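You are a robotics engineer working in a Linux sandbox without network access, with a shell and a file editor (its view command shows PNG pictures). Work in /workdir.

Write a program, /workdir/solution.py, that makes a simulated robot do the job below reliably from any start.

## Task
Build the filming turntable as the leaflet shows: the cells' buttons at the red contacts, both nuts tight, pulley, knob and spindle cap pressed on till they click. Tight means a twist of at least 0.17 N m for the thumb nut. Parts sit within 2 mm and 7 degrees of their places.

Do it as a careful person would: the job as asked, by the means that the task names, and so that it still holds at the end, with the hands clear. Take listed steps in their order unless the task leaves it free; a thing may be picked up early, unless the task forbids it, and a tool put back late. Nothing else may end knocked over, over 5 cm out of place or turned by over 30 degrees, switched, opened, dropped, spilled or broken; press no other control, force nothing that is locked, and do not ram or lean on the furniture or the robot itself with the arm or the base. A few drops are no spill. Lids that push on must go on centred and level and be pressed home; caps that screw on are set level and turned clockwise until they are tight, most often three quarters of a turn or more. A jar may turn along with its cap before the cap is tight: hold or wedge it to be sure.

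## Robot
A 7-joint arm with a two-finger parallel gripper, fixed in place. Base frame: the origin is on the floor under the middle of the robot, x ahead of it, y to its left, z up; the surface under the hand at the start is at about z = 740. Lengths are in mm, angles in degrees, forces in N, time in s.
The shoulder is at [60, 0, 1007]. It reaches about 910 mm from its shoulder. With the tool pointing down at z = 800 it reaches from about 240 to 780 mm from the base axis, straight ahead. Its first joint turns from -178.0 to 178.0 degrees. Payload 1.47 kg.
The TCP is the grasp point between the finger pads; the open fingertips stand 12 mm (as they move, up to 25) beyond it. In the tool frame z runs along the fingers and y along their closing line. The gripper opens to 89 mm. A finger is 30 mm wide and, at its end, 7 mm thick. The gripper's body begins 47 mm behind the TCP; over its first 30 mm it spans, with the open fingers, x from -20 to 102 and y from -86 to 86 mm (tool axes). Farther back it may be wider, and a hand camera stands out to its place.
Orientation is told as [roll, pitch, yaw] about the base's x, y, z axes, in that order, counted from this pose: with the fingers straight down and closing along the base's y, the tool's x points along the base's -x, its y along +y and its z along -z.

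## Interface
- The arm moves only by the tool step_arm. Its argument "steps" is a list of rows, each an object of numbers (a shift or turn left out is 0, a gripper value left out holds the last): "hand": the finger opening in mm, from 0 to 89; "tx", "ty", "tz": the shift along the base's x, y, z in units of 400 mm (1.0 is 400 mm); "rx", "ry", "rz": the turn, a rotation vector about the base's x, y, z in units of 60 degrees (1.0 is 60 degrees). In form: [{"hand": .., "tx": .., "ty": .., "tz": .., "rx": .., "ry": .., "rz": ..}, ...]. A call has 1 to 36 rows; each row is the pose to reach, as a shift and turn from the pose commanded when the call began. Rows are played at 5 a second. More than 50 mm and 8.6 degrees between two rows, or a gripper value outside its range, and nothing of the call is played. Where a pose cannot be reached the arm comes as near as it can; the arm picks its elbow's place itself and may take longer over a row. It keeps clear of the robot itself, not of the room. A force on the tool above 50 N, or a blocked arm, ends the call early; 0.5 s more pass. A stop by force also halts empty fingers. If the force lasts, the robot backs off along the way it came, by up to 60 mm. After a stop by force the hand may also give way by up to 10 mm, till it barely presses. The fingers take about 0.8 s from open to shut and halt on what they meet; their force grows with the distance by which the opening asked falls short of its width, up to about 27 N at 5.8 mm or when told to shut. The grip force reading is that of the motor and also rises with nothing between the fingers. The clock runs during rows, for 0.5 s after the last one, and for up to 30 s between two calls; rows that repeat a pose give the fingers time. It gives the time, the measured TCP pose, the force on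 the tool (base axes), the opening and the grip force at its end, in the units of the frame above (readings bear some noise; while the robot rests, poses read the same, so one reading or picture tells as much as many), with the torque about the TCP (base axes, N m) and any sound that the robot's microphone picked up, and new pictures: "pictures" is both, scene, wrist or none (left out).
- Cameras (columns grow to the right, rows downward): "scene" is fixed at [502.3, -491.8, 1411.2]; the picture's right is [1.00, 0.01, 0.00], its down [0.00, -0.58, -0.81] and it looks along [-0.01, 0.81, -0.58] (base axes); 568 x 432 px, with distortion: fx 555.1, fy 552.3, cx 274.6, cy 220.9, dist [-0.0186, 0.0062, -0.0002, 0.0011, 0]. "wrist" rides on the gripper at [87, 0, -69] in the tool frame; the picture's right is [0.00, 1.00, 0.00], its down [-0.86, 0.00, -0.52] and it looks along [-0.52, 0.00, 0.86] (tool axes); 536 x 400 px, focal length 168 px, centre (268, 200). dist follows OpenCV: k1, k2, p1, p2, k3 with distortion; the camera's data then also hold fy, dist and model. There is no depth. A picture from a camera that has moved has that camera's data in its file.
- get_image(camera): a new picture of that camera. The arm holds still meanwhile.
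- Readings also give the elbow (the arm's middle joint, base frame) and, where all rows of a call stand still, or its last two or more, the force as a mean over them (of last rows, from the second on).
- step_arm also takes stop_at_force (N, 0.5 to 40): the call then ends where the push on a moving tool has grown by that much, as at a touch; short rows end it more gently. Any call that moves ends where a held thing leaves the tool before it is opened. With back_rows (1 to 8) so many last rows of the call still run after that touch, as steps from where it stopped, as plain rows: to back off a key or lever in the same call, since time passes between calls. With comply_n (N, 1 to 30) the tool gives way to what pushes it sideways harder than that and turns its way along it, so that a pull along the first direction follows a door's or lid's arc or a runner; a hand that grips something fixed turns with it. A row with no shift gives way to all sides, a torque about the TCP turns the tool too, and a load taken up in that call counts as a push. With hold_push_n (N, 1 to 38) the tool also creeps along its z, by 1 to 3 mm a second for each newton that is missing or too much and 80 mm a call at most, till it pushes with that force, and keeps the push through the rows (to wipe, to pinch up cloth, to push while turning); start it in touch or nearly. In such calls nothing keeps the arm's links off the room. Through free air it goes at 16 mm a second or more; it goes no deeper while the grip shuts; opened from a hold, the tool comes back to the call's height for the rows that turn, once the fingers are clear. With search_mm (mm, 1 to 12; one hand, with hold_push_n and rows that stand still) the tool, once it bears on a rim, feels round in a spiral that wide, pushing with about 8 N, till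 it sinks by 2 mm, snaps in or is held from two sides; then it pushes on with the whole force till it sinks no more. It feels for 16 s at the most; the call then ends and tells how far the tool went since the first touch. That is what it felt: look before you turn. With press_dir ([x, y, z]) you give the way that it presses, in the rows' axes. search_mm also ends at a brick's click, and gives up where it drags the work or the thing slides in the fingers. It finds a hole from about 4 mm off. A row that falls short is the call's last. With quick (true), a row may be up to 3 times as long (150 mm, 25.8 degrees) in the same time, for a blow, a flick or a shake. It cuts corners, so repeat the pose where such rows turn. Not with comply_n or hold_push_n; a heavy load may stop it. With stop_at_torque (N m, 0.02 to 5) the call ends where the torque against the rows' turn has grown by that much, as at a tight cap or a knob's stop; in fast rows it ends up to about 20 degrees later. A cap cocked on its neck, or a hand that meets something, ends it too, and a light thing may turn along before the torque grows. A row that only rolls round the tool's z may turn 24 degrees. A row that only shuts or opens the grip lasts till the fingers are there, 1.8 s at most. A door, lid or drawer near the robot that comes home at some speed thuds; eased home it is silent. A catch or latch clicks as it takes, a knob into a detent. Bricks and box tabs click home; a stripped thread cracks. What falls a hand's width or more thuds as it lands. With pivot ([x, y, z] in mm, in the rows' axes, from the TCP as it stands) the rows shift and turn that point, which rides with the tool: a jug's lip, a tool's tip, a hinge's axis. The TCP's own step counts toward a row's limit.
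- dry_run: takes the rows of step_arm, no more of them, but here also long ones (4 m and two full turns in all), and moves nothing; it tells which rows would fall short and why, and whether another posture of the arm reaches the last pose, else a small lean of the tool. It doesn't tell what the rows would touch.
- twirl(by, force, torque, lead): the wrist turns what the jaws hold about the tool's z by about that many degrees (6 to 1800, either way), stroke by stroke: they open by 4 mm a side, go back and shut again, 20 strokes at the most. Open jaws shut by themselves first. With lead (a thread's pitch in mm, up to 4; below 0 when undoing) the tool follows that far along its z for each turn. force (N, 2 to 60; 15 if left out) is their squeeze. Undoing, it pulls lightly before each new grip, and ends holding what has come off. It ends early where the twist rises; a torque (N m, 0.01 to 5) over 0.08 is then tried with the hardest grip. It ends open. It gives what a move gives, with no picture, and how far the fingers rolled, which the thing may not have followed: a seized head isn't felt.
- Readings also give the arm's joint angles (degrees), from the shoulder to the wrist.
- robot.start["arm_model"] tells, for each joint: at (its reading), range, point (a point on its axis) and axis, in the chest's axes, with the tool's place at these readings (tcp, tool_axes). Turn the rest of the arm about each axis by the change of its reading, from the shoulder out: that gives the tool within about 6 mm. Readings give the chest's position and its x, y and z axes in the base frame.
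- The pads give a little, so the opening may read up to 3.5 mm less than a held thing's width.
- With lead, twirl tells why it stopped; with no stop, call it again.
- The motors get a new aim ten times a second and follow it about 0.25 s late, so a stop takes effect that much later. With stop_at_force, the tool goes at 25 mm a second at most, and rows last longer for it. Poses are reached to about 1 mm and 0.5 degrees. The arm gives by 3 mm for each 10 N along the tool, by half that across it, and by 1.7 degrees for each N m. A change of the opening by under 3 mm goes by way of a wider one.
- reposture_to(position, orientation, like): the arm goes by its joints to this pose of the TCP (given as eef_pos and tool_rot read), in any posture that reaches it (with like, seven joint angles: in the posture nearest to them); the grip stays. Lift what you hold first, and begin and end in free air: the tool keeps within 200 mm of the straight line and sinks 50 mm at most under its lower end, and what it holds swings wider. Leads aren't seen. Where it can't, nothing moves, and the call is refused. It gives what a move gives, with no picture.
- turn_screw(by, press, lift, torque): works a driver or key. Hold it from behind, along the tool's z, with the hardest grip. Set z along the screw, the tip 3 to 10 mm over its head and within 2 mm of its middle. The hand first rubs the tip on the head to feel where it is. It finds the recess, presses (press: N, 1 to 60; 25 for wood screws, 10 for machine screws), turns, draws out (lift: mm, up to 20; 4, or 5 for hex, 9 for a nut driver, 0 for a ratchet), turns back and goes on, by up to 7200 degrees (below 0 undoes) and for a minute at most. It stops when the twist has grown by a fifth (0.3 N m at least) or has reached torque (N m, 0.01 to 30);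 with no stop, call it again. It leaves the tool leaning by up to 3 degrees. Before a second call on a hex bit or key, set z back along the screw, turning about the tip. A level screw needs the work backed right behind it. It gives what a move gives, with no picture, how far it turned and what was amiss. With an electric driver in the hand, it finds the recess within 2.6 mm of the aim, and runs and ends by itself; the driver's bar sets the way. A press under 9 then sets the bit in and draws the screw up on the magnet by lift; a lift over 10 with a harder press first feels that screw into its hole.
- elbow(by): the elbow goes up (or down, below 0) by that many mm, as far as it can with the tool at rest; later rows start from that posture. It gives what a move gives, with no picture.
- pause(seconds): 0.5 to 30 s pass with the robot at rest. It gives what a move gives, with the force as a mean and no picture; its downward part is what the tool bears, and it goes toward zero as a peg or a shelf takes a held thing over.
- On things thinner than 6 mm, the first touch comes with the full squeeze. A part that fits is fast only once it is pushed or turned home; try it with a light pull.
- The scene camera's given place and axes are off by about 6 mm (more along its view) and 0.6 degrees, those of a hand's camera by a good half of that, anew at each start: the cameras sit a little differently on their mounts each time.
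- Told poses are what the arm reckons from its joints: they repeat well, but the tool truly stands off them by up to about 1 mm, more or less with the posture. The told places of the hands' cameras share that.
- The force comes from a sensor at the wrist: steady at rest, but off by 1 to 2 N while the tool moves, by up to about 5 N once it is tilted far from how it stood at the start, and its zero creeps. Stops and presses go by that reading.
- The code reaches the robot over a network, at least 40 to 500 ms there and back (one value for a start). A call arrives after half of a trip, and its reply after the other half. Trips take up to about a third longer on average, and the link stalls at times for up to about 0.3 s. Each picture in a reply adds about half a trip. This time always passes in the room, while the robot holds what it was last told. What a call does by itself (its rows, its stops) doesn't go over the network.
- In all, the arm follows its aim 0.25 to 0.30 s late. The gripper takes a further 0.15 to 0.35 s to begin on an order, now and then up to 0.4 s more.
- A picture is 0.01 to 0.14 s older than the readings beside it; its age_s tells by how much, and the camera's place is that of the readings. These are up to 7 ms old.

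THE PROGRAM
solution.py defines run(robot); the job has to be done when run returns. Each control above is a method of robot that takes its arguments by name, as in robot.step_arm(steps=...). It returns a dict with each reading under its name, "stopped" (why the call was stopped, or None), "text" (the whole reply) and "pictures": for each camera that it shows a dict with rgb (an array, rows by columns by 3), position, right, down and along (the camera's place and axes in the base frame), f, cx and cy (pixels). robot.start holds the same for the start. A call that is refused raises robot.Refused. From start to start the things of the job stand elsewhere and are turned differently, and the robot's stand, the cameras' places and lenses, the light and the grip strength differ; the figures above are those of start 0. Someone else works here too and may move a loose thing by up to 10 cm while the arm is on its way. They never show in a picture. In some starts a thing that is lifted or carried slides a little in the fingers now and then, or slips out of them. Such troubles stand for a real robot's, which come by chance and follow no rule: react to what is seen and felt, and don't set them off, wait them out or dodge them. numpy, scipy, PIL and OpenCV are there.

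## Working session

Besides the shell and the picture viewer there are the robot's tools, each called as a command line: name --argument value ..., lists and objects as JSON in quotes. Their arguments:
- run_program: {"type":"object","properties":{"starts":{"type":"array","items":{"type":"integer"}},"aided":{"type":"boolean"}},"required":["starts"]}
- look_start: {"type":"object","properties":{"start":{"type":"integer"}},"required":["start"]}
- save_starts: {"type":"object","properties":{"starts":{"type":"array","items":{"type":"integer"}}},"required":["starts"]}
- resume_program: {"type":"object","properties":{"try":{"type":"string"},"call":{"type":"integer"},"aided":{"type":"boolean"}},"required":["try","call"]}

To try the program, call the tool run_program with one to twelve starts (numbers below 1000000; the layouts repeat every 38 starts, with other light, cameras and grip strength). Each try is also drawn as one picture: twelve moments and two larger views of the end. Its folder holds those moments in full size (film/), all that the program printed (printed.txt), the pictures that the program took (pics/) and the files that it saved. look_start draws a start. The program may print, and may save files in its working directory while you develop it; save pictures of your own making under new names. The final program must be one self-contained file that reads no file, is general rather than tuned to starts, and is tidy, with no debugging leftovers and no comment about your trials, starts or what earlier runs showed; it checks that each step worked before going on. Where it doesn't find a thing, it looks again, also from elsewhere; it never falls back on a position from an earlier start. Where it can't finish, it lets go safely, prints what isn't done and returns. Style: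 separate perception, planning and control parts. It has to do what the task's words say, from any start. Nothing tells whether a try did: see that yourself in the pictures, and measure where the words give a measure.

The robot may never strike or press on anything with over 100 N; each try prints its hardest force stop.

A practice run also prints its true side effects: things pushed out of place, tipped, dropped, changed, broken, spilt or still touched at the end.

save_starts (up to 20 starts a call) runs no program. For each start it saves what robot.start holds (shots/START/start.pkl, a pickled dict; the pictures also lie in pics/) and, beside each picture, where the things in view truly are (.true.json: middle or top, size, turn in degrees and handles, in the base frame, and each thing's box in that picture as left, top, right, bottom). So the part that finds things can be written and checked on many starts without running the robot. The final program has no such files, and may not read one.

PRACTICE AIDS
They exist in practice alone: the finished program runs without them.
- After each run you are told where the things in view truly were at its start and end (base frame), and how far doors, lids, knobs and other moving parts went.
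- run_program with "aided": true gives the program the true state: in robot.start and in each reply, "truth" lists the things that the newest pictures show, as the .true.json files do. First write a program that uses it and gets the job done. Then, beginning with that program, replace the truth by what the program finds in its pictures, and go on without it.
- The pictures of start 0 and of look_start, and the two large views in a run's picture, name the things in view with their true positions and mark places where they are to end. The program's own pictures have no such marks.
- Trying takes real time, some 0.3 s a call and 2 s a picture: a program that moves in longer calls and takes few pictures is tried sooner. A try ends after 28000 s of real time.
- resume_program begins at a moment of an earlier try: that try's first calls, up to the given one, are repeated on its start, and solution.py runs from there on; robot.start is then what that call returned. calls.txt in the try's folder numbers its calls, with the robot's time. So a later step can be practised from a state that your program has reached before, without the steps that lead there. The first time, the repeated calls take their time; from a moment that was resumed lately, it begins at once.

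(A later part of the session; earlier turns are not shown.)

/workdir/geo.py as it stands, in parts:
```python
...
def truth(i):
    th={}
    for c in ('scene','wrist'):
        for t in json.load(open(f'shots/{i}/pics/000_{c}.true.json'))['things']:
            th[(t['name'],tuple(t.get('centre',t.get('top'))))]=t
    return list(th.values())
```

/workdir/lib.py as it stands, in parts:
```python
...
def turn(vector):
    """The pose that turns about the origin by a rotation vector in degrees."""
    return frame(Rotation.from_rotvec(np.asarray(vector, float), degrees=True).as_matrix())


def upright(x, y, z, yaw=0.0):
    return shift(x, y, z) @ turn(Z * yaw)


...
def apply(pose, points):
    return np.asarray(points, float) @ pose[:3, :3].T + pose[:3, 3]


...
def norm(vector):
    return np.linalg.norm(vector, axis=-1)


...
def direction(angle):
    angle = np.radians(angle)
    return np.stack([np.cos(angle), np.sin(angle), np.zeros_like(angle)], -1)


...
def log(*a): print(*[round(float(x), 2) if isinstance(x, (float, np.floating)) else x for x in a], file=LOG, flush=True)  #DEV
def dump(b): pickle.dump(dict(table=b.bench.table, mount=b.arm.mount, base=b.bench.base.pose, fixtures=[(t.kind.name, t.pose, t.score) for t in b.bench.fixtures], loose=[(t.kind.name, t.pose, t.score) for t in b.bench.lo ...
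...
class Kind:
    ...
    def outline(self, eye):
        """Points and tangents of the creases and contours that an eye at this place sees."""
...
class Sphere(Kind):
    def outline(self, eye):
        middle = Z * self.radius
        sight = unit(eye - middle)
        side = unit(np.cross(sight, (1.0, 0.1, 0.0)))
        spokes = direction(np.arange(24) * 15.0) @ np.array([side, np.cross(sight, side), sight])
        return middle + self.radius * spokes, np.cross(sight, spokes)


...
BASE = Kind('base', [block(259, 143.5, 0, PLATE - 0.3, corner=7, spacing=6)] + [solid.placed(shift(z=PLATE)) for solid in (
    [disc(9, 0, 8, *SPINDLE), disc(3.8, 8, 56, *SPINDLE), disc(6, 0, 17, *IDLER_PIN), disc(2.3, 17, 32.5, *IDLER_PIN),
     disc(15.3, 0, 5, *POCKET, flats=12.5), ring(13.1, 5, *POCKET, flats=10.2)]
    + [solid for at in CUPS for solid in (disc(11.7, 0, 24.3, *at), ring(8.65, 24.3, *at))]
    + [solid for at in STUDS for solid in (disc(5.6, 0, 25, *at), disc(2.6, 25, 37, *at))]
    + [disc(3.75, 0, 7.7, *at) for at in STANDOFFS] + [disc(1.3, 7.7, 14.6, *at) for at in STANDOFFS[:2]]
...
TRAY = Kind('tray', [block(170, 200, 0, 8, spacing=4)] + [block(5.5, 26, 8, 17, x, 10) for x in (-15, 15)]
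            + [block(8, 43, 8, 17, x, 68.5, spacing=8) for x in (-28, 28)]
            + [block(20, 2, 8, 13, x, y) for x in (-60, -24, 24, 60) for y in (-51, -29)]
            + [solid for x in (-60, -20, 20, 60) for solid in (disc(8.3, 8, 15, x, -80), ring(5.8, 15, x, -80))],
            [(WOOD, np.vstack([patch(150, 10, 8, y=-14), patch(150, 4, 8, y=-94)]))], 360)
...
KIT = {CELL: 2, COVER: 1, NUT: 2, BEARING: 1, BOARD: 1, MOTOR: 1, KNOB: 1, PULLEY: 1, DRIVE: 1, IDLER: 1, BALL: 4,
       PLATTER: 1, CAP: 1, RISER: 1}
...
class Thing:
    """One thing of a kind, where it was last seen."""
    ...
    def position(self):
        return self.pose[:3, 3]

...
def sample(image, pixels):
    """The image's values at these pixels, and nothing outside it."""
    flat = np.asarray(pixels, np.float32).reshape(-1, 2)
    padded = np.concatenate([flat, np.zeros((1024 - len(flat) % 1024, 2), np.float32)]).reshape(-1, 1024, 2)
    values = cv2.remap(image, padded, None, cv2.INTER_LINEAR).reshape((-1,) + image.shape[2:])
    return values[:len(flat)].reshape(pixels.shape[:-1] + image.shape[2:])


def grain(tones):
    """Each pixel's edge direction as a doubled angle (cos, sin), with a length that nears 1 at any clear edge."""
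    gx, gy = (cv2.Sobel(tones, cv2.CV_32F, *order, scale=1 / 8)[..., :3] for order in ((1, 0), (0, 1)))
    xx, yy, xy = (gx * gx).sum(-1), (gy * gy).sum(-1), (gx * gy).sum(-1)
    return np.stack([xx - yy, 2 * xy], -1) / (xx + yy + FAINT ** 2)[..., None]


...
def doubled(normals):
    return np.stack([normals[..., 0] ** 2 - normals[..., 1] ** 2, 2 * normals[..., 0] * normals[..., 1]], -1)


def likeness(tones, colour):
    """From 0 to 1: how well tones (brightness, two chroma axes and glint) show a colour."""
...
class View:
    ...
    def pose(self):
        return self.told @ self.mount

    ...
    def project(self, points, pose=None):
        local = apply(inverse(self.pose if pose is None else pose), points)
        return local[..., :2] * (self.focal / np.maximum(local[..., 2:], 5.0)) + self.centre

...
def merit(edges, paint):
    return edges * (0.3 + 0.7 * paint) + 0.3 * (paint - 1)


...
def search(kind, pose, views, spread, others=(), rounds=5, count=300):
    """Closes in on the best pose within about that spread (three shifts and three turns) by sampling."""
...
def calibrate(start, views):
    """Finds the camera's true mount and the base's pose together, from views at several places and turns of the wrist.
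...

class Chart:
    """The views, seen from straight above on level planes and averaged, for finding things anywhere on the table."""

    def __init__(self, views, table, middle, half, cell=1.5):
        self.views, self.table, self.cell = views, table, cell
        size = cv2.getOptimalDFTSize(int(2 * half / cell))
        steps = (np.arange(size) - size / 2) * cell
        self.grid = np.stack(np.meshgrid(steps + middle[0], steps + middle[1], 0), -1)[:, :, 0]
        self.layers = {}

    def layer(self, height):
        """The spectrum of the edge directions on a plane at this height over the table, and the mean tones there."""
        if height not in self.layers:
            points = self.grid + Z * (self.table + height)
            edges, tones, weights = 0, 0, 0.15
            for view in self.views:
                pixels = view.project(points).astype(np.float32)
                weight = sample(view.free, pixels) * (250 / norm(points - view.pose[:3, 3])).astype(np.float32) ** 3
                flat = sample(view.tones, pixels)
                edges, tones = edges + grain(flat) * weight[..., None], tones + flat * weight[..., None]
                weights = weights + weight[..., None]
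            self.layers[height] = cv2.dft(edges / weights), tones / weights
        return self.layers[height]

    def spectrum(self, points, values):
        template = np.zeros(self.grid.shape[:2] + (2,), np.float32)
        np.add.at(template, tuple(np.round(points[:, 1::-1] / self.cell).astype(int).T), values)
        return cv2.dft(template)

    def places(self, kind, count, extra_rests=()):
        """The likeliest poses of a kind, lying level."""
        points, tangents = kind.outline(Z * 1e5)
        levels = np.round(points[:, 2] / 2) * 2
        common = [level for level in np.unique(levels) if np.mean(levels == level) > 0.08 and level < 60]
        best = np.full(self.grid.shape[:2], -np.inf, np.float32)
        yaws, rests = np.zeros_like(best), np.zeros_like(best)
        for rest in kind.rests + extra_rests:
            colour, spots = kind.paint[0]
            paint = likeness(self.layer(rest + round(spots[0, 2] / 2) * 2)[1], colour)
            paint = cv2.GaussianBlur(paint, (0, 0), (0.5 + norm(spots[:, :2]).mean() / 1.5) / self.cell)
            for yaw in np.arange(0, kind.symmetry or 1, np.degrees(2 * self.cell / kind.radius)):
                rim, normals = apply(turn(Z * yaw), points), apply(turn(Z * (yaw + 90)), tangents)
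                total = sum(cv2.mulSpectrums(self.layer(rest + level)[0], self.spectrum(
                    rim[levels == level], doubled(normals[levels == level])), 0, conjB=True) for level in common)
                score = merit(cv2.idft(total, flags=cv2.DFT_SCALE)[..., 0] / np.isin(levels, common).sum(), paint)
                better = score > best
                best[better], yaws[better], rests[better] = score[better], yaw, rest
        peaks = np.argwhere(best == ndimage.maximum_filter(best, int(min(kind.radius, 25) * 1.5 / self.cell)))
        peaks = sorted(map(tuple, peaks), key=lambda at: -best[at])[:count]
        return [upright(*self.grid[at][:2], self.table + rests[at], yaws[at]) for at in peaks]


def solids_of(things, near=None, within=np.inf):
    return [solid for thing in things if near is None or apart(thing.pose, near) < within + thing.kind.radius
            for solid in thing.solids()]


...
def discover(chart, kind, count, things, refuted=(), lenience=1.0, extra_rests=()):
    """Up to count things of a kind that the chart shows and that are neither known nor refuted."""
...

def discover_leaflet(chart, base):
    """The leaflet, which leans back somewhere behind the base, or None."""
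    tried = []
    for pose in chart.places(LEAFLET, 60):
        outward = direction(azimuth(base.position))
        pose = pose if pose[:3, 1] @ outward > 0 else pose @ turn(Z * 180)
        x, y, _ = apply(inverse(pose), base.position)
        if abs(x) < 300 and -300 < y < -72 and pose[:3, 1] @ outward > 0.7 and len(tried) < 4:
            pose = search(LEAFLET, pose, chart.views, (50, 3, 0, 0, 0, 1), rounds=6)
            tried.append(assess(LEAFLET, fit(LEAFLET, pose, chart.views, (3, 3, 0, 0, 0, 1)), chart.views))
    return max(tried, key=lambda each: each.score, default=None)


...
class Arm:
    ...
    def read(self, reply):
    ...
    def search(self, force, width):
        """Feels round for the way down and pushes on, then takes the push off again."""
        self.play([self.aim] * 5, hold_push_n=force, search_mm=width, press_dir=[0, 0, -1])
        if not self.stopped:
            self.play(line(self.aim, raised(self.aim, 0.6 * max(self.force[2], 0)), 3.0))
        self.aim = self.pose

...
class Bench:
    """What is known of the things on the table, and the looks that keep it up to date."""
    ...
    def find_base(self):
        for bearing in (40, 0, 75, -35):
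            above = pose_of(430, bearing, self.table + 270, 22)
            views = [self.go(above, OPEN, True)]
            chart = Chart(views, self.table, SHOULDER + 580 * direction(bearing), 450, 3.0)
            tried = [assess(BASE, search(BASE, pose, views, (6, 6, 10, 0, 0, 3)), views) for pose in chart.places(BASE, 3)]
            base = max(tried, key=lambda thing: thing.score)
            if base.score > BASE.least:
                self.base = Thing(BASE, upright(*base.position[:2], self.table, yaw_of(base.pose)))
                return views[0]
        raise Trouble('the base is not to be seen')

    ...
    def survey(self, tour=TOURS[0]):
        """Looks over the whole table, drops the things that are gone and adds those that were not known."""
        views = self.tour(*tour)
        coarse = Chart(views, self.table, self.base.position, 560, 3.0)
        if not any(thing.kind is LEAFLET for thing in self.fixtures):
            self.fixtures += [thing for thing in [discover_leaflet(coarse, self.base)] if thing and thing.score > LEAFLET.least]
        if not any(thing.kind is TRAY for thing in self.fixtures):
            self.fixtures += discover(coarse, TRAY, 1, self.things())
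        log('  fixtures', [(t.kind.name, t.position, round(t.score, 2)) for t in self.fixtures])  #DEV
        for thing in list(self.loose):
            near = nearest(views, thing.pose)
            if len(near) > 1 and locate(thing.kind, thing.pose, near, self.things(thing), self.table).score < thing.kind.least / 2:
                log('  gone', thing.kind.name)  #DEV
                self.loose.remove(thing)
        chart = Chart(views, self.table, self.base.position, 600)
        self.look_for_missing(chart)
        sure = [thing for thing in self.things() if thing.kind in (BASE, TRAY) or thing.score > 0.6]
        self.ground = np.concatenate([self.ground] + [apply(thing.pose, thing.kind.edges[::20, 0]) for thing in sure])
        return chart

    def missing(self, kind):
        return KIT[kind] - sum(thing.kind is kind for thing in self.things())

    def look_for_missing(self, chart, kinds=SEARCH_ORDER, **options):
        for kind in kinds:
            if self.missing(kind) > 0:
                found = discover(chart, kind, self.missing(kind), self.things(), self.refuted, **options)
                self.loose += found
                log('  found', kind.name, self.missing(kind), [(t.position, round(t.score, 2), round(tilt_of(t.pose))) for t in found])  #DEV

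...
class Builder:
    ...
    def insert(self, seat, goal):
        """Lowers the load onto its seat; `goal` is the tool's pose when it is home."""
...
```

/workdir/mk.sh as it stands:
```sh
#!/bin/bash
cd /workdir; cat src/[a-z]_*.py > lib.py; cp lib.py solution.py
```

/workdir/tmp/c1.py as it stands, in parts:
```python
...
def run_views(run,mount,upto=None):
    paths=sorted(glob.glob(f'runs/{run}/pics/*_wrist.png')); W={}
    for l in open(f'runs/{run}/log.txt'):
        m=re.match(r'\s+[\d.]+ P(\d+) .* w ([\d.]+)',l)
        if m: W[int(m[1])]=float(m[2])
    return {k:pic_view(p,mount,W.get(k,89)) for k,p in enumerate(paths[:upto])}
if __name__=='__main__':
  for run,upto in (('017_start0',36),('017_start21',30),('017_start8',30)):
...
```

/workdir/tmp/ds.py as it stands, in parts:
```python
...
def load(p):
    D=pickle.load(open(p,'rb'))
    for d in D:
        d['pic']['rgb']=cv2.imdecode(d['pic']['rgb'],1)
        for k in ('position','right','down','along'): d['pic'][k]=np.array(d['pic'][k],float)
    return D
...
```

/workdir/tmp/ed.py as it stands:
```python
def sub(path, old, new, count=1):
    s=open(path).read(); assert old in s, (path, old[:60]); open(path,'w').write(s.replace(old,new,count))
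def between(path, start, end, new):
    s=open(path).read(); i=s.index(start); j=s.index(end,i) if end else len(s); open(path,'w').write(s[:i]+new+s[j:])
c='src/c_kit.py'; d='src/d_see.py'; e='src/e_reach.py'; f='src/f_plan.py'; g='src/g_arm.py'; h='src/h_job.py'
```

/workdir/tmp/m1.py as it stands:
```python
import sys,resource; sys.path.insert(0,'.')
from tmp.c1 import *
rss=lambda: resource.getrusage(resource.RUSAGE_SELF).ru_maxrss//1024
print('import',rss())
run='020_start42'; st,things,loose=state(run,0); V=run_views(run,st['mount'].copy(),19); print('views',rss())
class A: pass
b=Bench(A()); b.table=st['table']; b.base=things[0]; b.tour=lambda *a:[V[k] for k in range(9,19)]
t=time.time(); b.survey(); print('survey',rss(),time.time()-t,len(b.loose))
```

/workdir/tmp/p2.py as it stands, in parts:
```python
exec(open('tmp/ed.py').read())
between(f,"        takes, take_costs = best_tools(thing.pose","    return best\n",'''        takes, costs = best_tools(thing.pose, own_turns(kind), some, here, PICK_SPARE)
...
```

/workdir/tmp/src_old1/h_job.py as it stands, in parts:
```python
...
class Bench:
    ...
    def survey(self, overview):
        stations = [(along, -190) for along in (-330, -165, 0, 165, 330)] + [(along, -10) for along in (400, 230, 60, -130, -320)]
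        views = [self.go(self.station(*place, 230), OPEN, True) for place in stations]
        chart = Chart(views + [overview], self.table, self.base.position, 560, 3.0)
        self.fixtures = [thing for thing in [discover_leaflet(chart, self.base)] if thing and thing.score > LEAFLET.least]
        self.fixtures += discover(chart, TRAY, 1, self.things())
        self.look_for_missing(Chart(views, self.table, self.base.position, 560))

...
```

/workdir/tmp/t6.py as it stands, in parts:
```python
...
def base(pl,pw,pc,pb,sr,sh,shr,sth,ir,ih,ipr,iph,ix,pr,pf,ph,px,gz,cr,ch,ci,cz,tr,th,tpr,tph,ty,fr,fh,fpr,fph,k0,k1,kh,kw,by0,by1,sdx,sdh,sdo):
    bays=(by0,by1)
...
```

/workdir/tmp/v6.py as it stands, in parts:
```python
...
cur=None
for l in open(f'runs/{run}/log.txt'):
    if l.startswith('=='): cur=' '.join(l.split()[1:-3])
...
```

```bash
cd /workdir && cp -r src tmp/src_old4 && cp lib.py tmp/lib_old4.py && python - <<'E'
exec(open('tmp/ed.py').read())
between(d,'class Chart:','def solids_of',''' class Chart:
    """The views, seen from straight above on level planes and averaged, for finding things anywhere on the table."""

    def __init__(self, views, table, middle, half):
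        self.views, self.table, self.corner, self.half = views, table, middle[:2] - half, half
        self.layers = {}

    def flatten(self, height, cell):
        """The spectrum of the edge directions on a plane at this height over the table, and the mean tones there."""
        size = cv2.getOptimalDFTSize(int(2 * self.half / cell))
        sums, weights = np.zeros((size, size, 6), np.float32), np.full((size, size, 1), 0.15, np.float32)
        for view in self.views:
            eye = view.pose[:3, 3]
            low, high = (np.clip(((eye[:2] - self.corner) / cell).astype(int) + by, 0, size) for by in (-240, 240))
            if (high > low).all():
                points = np.stack(np.meshgrid(*map(np.arange, low, high), 0), -1)[:, :, 0] * cell
                points += np.append(self.corner, self.table + height)
                pixels = view.project(points).astype(np.float32)
                weight = (sample(view.free, pixels) * (250 / norm(points - eye)).astype(np.float32) ** 3)[..., None]
                flat, window = sample(view.tones, pixels), np.s_[low[1]:high[1], low[0]:high[0]]
                sums[window] += np.dstack([grain(flat), flat]) * weight
                weights[window] += weight
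        return cv2.dft(sums[..., :2] / weights), (sums[..., 2:] / weights).astype(np.float16)

    def layer(self, *key):
        self.layers[key] = self.layers.pop(key, None) or self.flatten(*key)
        if len(self.layers) > 8:
            del self.layers[next(iter(self.layers))]
        return self.layers[key]

    def correlate(self, height, cell, points, normals):
        """The spectrum of how well a level plane bears out some edges, for each shift of them."""
        spectrum = self.layer(height, cell)[0]
        template = np.zeros_like(spectrum)
        np.add.at(template, tuple(np.round(points[:, 1::-1] / cell).astype(int).T), doubled(normals))
        return cv2.mulSpectrums(spectrum, cv2.dft(template), 0, conjB=True)

    def places(self, kind, count, extra_rests=()):
        """The likeliest poses of a kind, lying level."""
        cell = 3.0 if kind.radius > 25 else 1.5
        points, tangents = kind.outline(Z * 1e5)
        levels = np.round(points[:, 2] / 2) * 2
        common = [level for level in np.unique(levels) if np.mean(levels == level) > 0.08 and level < 60]
        colour, spots = kind.paint[0]
        best, yaws, rests = -np.inf, 0, 0
        for rest in kind.rests + extra_rests:
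            paint = likeness(self.layer(rest + round(spots[0, 2] / 2) * 2, cell)[1].astype(np.float32), colour)
            paint = cv2.GaussianBlur(paint, (0, 0), (0.5 + norm(spots[:, :2]).mean() / 1.5) / cell)
            for yaw in np.arange(0, kind.symmetry or 1, np.degrees(2 * cell / kind.radius), np.float32):
                rim, normals = apply(turn(Z * yaw), points), apply(turn(Z * (yaw + 90)), tangents)
                total = sum(self.correlate(rest + level, cell, rim[levels == level], normals[levels == level])
                            for level in common)
                score = merit(cv2.idft(total, flags=cv2.DFT_SCALE)[..., 0] / int(np.isin(levels, common).sum()), paint)
                best, yaws, rests = (np.where(score > best, *pair) for pair in ((score, best), (yaw, yaws), (rest, rests)))
        peaks = np.argwhere(best == ndimage.maximum_filter(best, int(min(kind.radius, 25) * 1.5 / cell)))
        peaks = map(tuple, peaks[np.argsort(-best[tuple(peaks.T)])[:count]])
        return [upright(*self.corner + cell * np.array(at[::-1]), self.table + rests[at], yaws[at]) for at in peaks]


'''[1:])
sub(h,"SHOULDER + 580 * direction(bearing), 450, 3.0)","SHOULDER + 580 * direction(bearing), 450)")
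sub(h,"""        coarse = Chart(views, self.table, self.base.position, 560, 3.0)
""","""        chart = Chart(views, self.table, self.base.position, 600)
""")
sub(h,"discover_leaflet(coarse,","discover_leaflet(chart,")
sub(h,"discover(coarse, TRAY","discover(chart, TRAY")
sub(h,"""        chart = Chart(views, self.table, self.base.position, 600)
        self.look_for_missing(chart)""","""        self.look_for_missing(chart)""")
E
./mk.sh; export OMP_NUM_THREADS=1 OPENBLAS_NUM_THREADS=1; python tmp/m1.py; cat geo.py | head -60; ls tmp/*.py | tr '\n' ' '
```

```text
import 94
views 243
survey 381 27.95591902732849 19
import numpy as np, cv2, json, pickle
def cam_load(p):
    c=json.load(open(p.replace('.png','.json')))
    for k in ('position','right','down','along'): c[k]=np.array(c[k],float)
    c['rgb']=cv2.imread(p)[:,:,::-1].copy()
    return c
def K(c): return np.array([[c['f'],0,c['cx']],[0,c.get('fy',c['f']),c['cy']],[0,0,1.]])
def proj(c,P):
    P=np.asarray(P,float); R=np.array([c['right'],c['down'],c['along']])
    q=(P.reshape(-1,3)-c['position'])@R.T
    d=np.array(c.get('dist',np.zeros(5)),float)
    u,_=cv2.projectPoints(q,np.zeros(3),np.zeros(3),K(c),d)
    return u.reshape(P.shape[:-1]+(2,))
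def ray(c,uv):
    uv=np.asarray(uv,float); d=np.array(c.get('dist',np.zeros(5)),float)
    n=cv2.undistortPoints(uv.reshape(-1,1,2),K(c),d).reshape(-1,2)
    r=n[:,:1]*c['right']+n[:,1:]*c['down']+c['along']
    return r.reshape(uv.shape[:-1]+(3,))
def onz(c,uv,z):
    r=ray(c,uv); return c['position']+r*((z-c['position'][2])/r[...,2:])
def truth(i):
    th={}
    for c in ('scene','wrist'):
        for t in json.load(open(f'shots/{i}/pics/000_{c}.true.json'))['things']:
            th[(t['name'],tuple(t.get('centre',t.get('top'))))]=t
    return list(th.values())
tmp/b1.py tmp/b2.py tmp/b3.py tmp/b4.py tmp/c1.py tmp/c2.py tmp/collect_tail.py tmp/crop.py tmp/dims.py tmp/ds.py tmp/ed.py tmp/f1.py tmp/leaf.py tmp/lib_old4.py tmp/m1.py tmp/p1.py tmp/p2.py tmp/restore.py tmp/t1.py tmp/t10.py tmp/t11.py tmp/t2.py tmp/t3.py tmp/t4.py tmp/t5.py tmp/t6.py tmp/t7.py tmp/t8.py tmp/t9.py tmp/tail.py tmp/u1.py tmp/u2.py tmp/u3.py tmp/u4.py tmp/u5.py tmp/u6.py tmp/u7.py tmp/u8.py tmp/v1.py tmp/v2.py tmp/v3.py tmp/v4.py tmp/v5.py tmp/v6.py tmp/x1.py tmp/x2.py 
```

```bash
cd /workdir && cat > tmp/m2.py <<'E'
import sys,resource,importlib.util,os; sys.path.insert(0,'.')
from tmp.c1 import *
import geo,lib
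rss=lambda: resource.getrusage(resource.RUSAGE_SELF).ru_maxrss//1024
class A: pass
def bench_of(run):
    L=open(f'runs/{run}/log.txt').read()
    m=re.search(r'^table ([\d.]+) base \[(.*?)\] (\S+)',L,re.M); table=float(m[1]); pos=[float(x) for x in m[2].split()]
    n=9 if int(run[:3])>=20 else 7
    mount=np.eye(4); V=run_views(run,mount,n+10)
    cache=f'runs/{run}/cal.pkl'
    if os.path.exists(cache): mount[:],pose=pickle.load(open(cache,'rb'))
    else:
        pose=calibrate(upright(*pos[:2],table,float(m[3])),[V[k] for k in list(range(2,n))+[1]]).pose; pickle.dump((mount,pose),open(cache,'wb'))
    b=Bench(A()); b.table=table; b.base=Thing(BASE,pose); tour=[V[k] for k in range(n,n+10)]; b.tour=lambda *a:tour
    return b
if __name__=='__main__':
  for run in sys.argv[1:]:
    try: b=bench_of(run)
    except Exception as ex: print(run,'skip',repr(ex)[:50]); continue
    t=time.process_time(); b.survey(); t=time.process_time()-t
    lay=int(run.split('start')[1])%38; T=geo.truth(lay); bad=[]
    for x in T:
        k=NAMES.get(x['name']) or next((k for k in KIT if k.name.split()[-1] in x['name']),None)
        if k in KIT and 'centre' in x:
            if not any(l.kind is k and norm(l.position[:2]-x['centre'][:2])<5 for l in b.loose): bad.append(k.name)
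    print(run,'t %.0f'%t,'rss',rss(),'n',len(b.loose),[f.kind.name for f in b.fixtures],'unmatched truth',bad,'low',[(l.kind.name,round(float(l.score),2)) for l in b.loose if l.score<.5],'missing',[k.name for k in KIT if b.missing(k)],flush=True)
E
export OMP_NUM_THREADS=1 OPENBLAS_NUM_THREADS=1
(python tmp/m2.py 020_start39 020_start40 020_start41 020_start42 020_start43 020_start45 020_start48 020_start49 020_start50 > tmp/a.txt 2>&1 &  python tmp/m2.py 020_start51 020_start52 020_start53 017_start0 017_start21 017_start22 017_start30 017_start8 017_start9 > tmp/b.txt 2>&1; wait); cat tmp/a.txt tmp/b.txt
```

```text
020_start39 t 36 rss 327 n 18 ['leaflet', 'tray'] unmatched truth ['cell'] low [('ball', 0.37), ('ball', 0.33)] missing ['cell']
020_start40 t 41 rss 335 n 19 ['leaflet', 'tray'] unmatched truth [] low [('ball', 0.36)] missing []
020_start41 t 43 rss 335 n 19 ['leaflet', 'tray'] unmatched truth [] low [('ball', 0.42), ('ball', 0.38), ('ball', 0.31)] missing []
020_start42 t 33 rss 344 n 19 ['leaflet', 'tray'] unmatched truth [] low [('ball', 0.49), ('ball', 0.46)] missing []
020_start43 t 31 rss 344 n 19 ['leaflet', 'tray'] unmatched truth [] low [('ball', 0.44)] missing []
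020_start45 t 29 rss 344 n 19 ['leaflet', 'tray'] unmatched truth [] low [] missing []
020_start48 t 25 rss 347 n 18 ['leaflet', 'tray'] unmatched truth ['control board'] low [('motor', 0.5), ('ball', 0.46), ('ball', 0.46), ('ball', 0.44)] missing ['control board']
020_start49 t 29 rss 347 n 19 ['leaflet', 'tray'] unmatched truth [] low [] missing []
020_start50 t 31 rss 347 n 19 ['leaflet', 'tray'] unmatched truth [] low [] missing []
020_start51 t 30 rss 325 n 19 ['leaflet', 'tray'] unmatched truth [] low [] missing []
020_start52 t 39 rss 333 n 19 ['leaflet', 'tray'] unmatched truth [] low [] missing []
020_start53 t 36 rss 333 n 19 ['leaflet', 'tray'] unmatched truth [] low [('ball', 0.49), ('ball', 0.4)] missing []
017_start0 t 30 rss 344 n 19 ['leaflet', 'tray'] unmatched truth ['control board'] low [('control board', 0.42), ('motor', 0.41), ('ball', 0.46), ('ball', 0.44), ('ball', 0.38), ('ball', 0.33)] missing []
017_start21 t 39 rss 345 n 17 ['leaflet', 'tray'] unmatched truth ['cell', 'cell'] low [] missing ['cell']
017_start22 t 26 rss 345 n 18 ['leaflet', 'tray'] unmatched truth ['control board'] low [('motor', 0.49), ('ball', 0.5), ('ball', 0.49), ('ball', 0.45), ('ball', 0.36)] missing ['thumb nut']
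017_start30 t 27 rss 345 n 18 ['leaflet', 'tray'] unmatched truth ['ball', 'cell'] low [('ball', 0.34)] missing ['cell']
017_start8 t 26 rss 353 n 19 ['leaflet', 'tray'] unmatched truth [] low [('ball', 0.49), ('ball', 0.42)] missing []
017_start9 t 27 rss 353 n 18 ['leaflet', 'tray'] unmatched truth ['ball'] low [] missing ['ball']
```

```bash
cd /workdir && export OMP_NUM_THREADS=1 OPENBLAS_NUM_THREADS=1; grep -h "found cell\|found control" runs/017_start{21,30,0,22}/log.txt runs/020_start48/log.txt | cut -c1-170 | head -12; sed -i 's/cell = 3.0 if kind.radius > 25 else 1.5/cell = 3.0 if kind.radius > 40 else 1.5/' src/d_see.py; ./mk.sh; python - <<'E'
import sys; sys.path.insert(0,'.')
from tmp.m2 import *
import cProfile,pstats
b=bench_of('020_start42'); print(rss())
p=cProfile.Profile(); p.runcall(b.survey); print(rss()); pstats.Stats(p).sort_stats('cumtime').print_stats(22)
E
```

```text
  found cell 0 [(array([593.97, 349.75, 748.12]), np.float64(0.76), 0), (array([650.48, 287.9 , 748.12]), np.float64(0.74), 0)]
  found control board 0 [(array([587.82, 215.3 , 740.12]), np.float64(0.72), 0)]
  found cell 0 [(array([725.28, 226.67, 748.3 ]), np.float64(0.74), 0), (array([782.61, 166.16, 748.3 ]), np.float64(0.7), 0)]
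  found control board 0 [(array([558.01, 265.61, 740.3 ]), np.float64(0.67), 0)]
  found cell 0 [(array([664.91, 202.69, 748.2 ]), np.float64(0.63), 0), (array([724.24, 143.26, 748.2 ]), np.float64(0.6), 0)]
  found control board 0 [(array([859.89, 239.67, 742.7 ]), np.float64(0.45), 13)]
  found cell 0 [(array([612.53, 196.59, 748.2 ]), np.float64(0.7), 0), (array([550.06, 251.57, 748.2 ]), np.float64(0.69), 0)]
  found control board 0 [(array([448.61, 183.47, 751.58]), np.float64(0.6), 24)]
  found cell 0 [(array([ 515.98, -511.41,  749.1 ]), np.float64(0.7), 0), (array([ 516.35, -427.93,  749.1 ]), np.float64(0.68), 0)]
  found control board 1 []
  found control board 1 []
  found control board 1 []
243
328
         4627705 function calls (4624697 primitive calls) in 42.749 seconds

   Ordered by: cumulative time
   List reduced from 404 to 22 due to restriction <22>

   ncalls  tottime  percall  cumtime  percall filename:lineno(function)
        1    0.000    0.000   42.750   42.750 /workdir/lib.py:1308(survey)
       15    0.004    0.000   41.422    2.761 /workdir/lib.py:736(discover)
        1    0.000    0.000   36.137   36.137 /workdir/lib.py:1330(look_for_missing)
       16    0.305    0.019   25.412    1.588 /workdir/lib.py:659(places)
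       64    0.006    0.000   16.285    0.254 /workdir/lib.py:712(locate)
      682    0.669    0.001   15.629    0.023 {built-in method builtins.sum}
     2418    0.064    0.000   14.960    0.006 /workdir/lib.py:672(<genexpr>)
     1778    0.089    0.000   14.895    0.008 /workdir/lib.py:652(correlate)
     1799    0.008    0.000   11.468    0.006 /workdir/lib.py:646(layer)
       25    1.781    0.071   11.451    0.458 /workdir/lib.py:629(flatten)
      988    1.045    0.001   11.281    0.011 /workdir/lib.py:539(rate)
      164    0.050    0.000    9.809    0.060 /workdir/lib.py:566(search)
    13001    0.837    0.000    6.574    0.001 /workdir/lib.py:177(hidden)
     4338    0.147    0.000    6.549    0.002 /workdir/lib.py:503(outline)
   345394    6.351    0.000    6.351    0.000 {method 'reduce' of 'numpy.ufunc' objects}
   112707    3.162    0.000    5.700    0.000 /workdir/lib.py:129(pierce)
      132    0.010    0.000    5.347    0.041 /workdir/lib.py:582(fit)
      250    2.049    0.008    4.738    0.019 /workdir/lib.py:429(grain)
    66903    2.371    0.000    4.665    0.000 /workdir/lib.py:496(project)
     1803    4.403    0.002    4.403    0.002 {dft}
     1778    3.207    0.002    3.207    0.002 {mulSpectrums}
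```

```bash
cd /workdir && export OMP_NUM_THREADS=1 OPENBLAS_NUM_THREADS=1; sed -i 's/if len(self.layers) > 8:/if len(self.layers) > 6:/' src/d_see.py; ./mk.sh
(python tmp/m2.py 020_start39 020_start48 017_start0 017_start21 > tmp/a.txt 2>&1 &  python tmp/m2.py 017_start22 017_start30 017_start9 020_start41 > tmp/b.txt 2>&1; wait); cat tmp/a.txt tmp/b.txt; grep -l "not felt tight" runs/*/log.txt
```

```text
020_start39 t 31 rss 317 n 19 ['leaflet', 'tray'] unmatched truth [] low [('ball', 0.37), ('ball', 0.33)] missing []
020_start48 t 37 rss 328 n 18 ['leaflet', 'tray'] unmatched truth ['control board'] low [('motor', 0.5), ('ball', 0.46), ('ball', 0.46), ('ball', 0.44)] missing ['control board']
017_start0 t 32 rss 328 n 19 ['leaflet', 'tray'] unmatched truth ['control board'] low [('control board', 0.42), ('motor', 0.41), ('ball', 0.46), ('ball', 0.44), ('ball', 0.38), ('ball', 0.33)] missing []
017_start21 t 37 rss 333 n 19 ['leaflet', 'tray'] unmatched truth [] low [] missing []
017_start22 t 34 rss 319 n 18 ['leaflet', 'tray'] unmatched truth ['control board'] low [('motor', 0.49), ('ball', 0.5), ('ball', 0.49), ('ball', 0.45), ('ball', 0.36)] missing ['thumb nut']
017_start30 t 35 rss 326 n 19 ['leaflet', 'tray'] unmatched truth [] low [('ball', 0.33)] missing []
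017_start9 t 35 rss 326 n 18 ['leaflet', 'tray'] unmatched truth ['ball'] low [] missing ['ball']
020_start41 t 40 rss 332 n 19 ['leaflet', 'tray'] unmatched truth [] low [('ball', 0.42), ('ball', 0.38), ('ball', 0.31)] missing []
```

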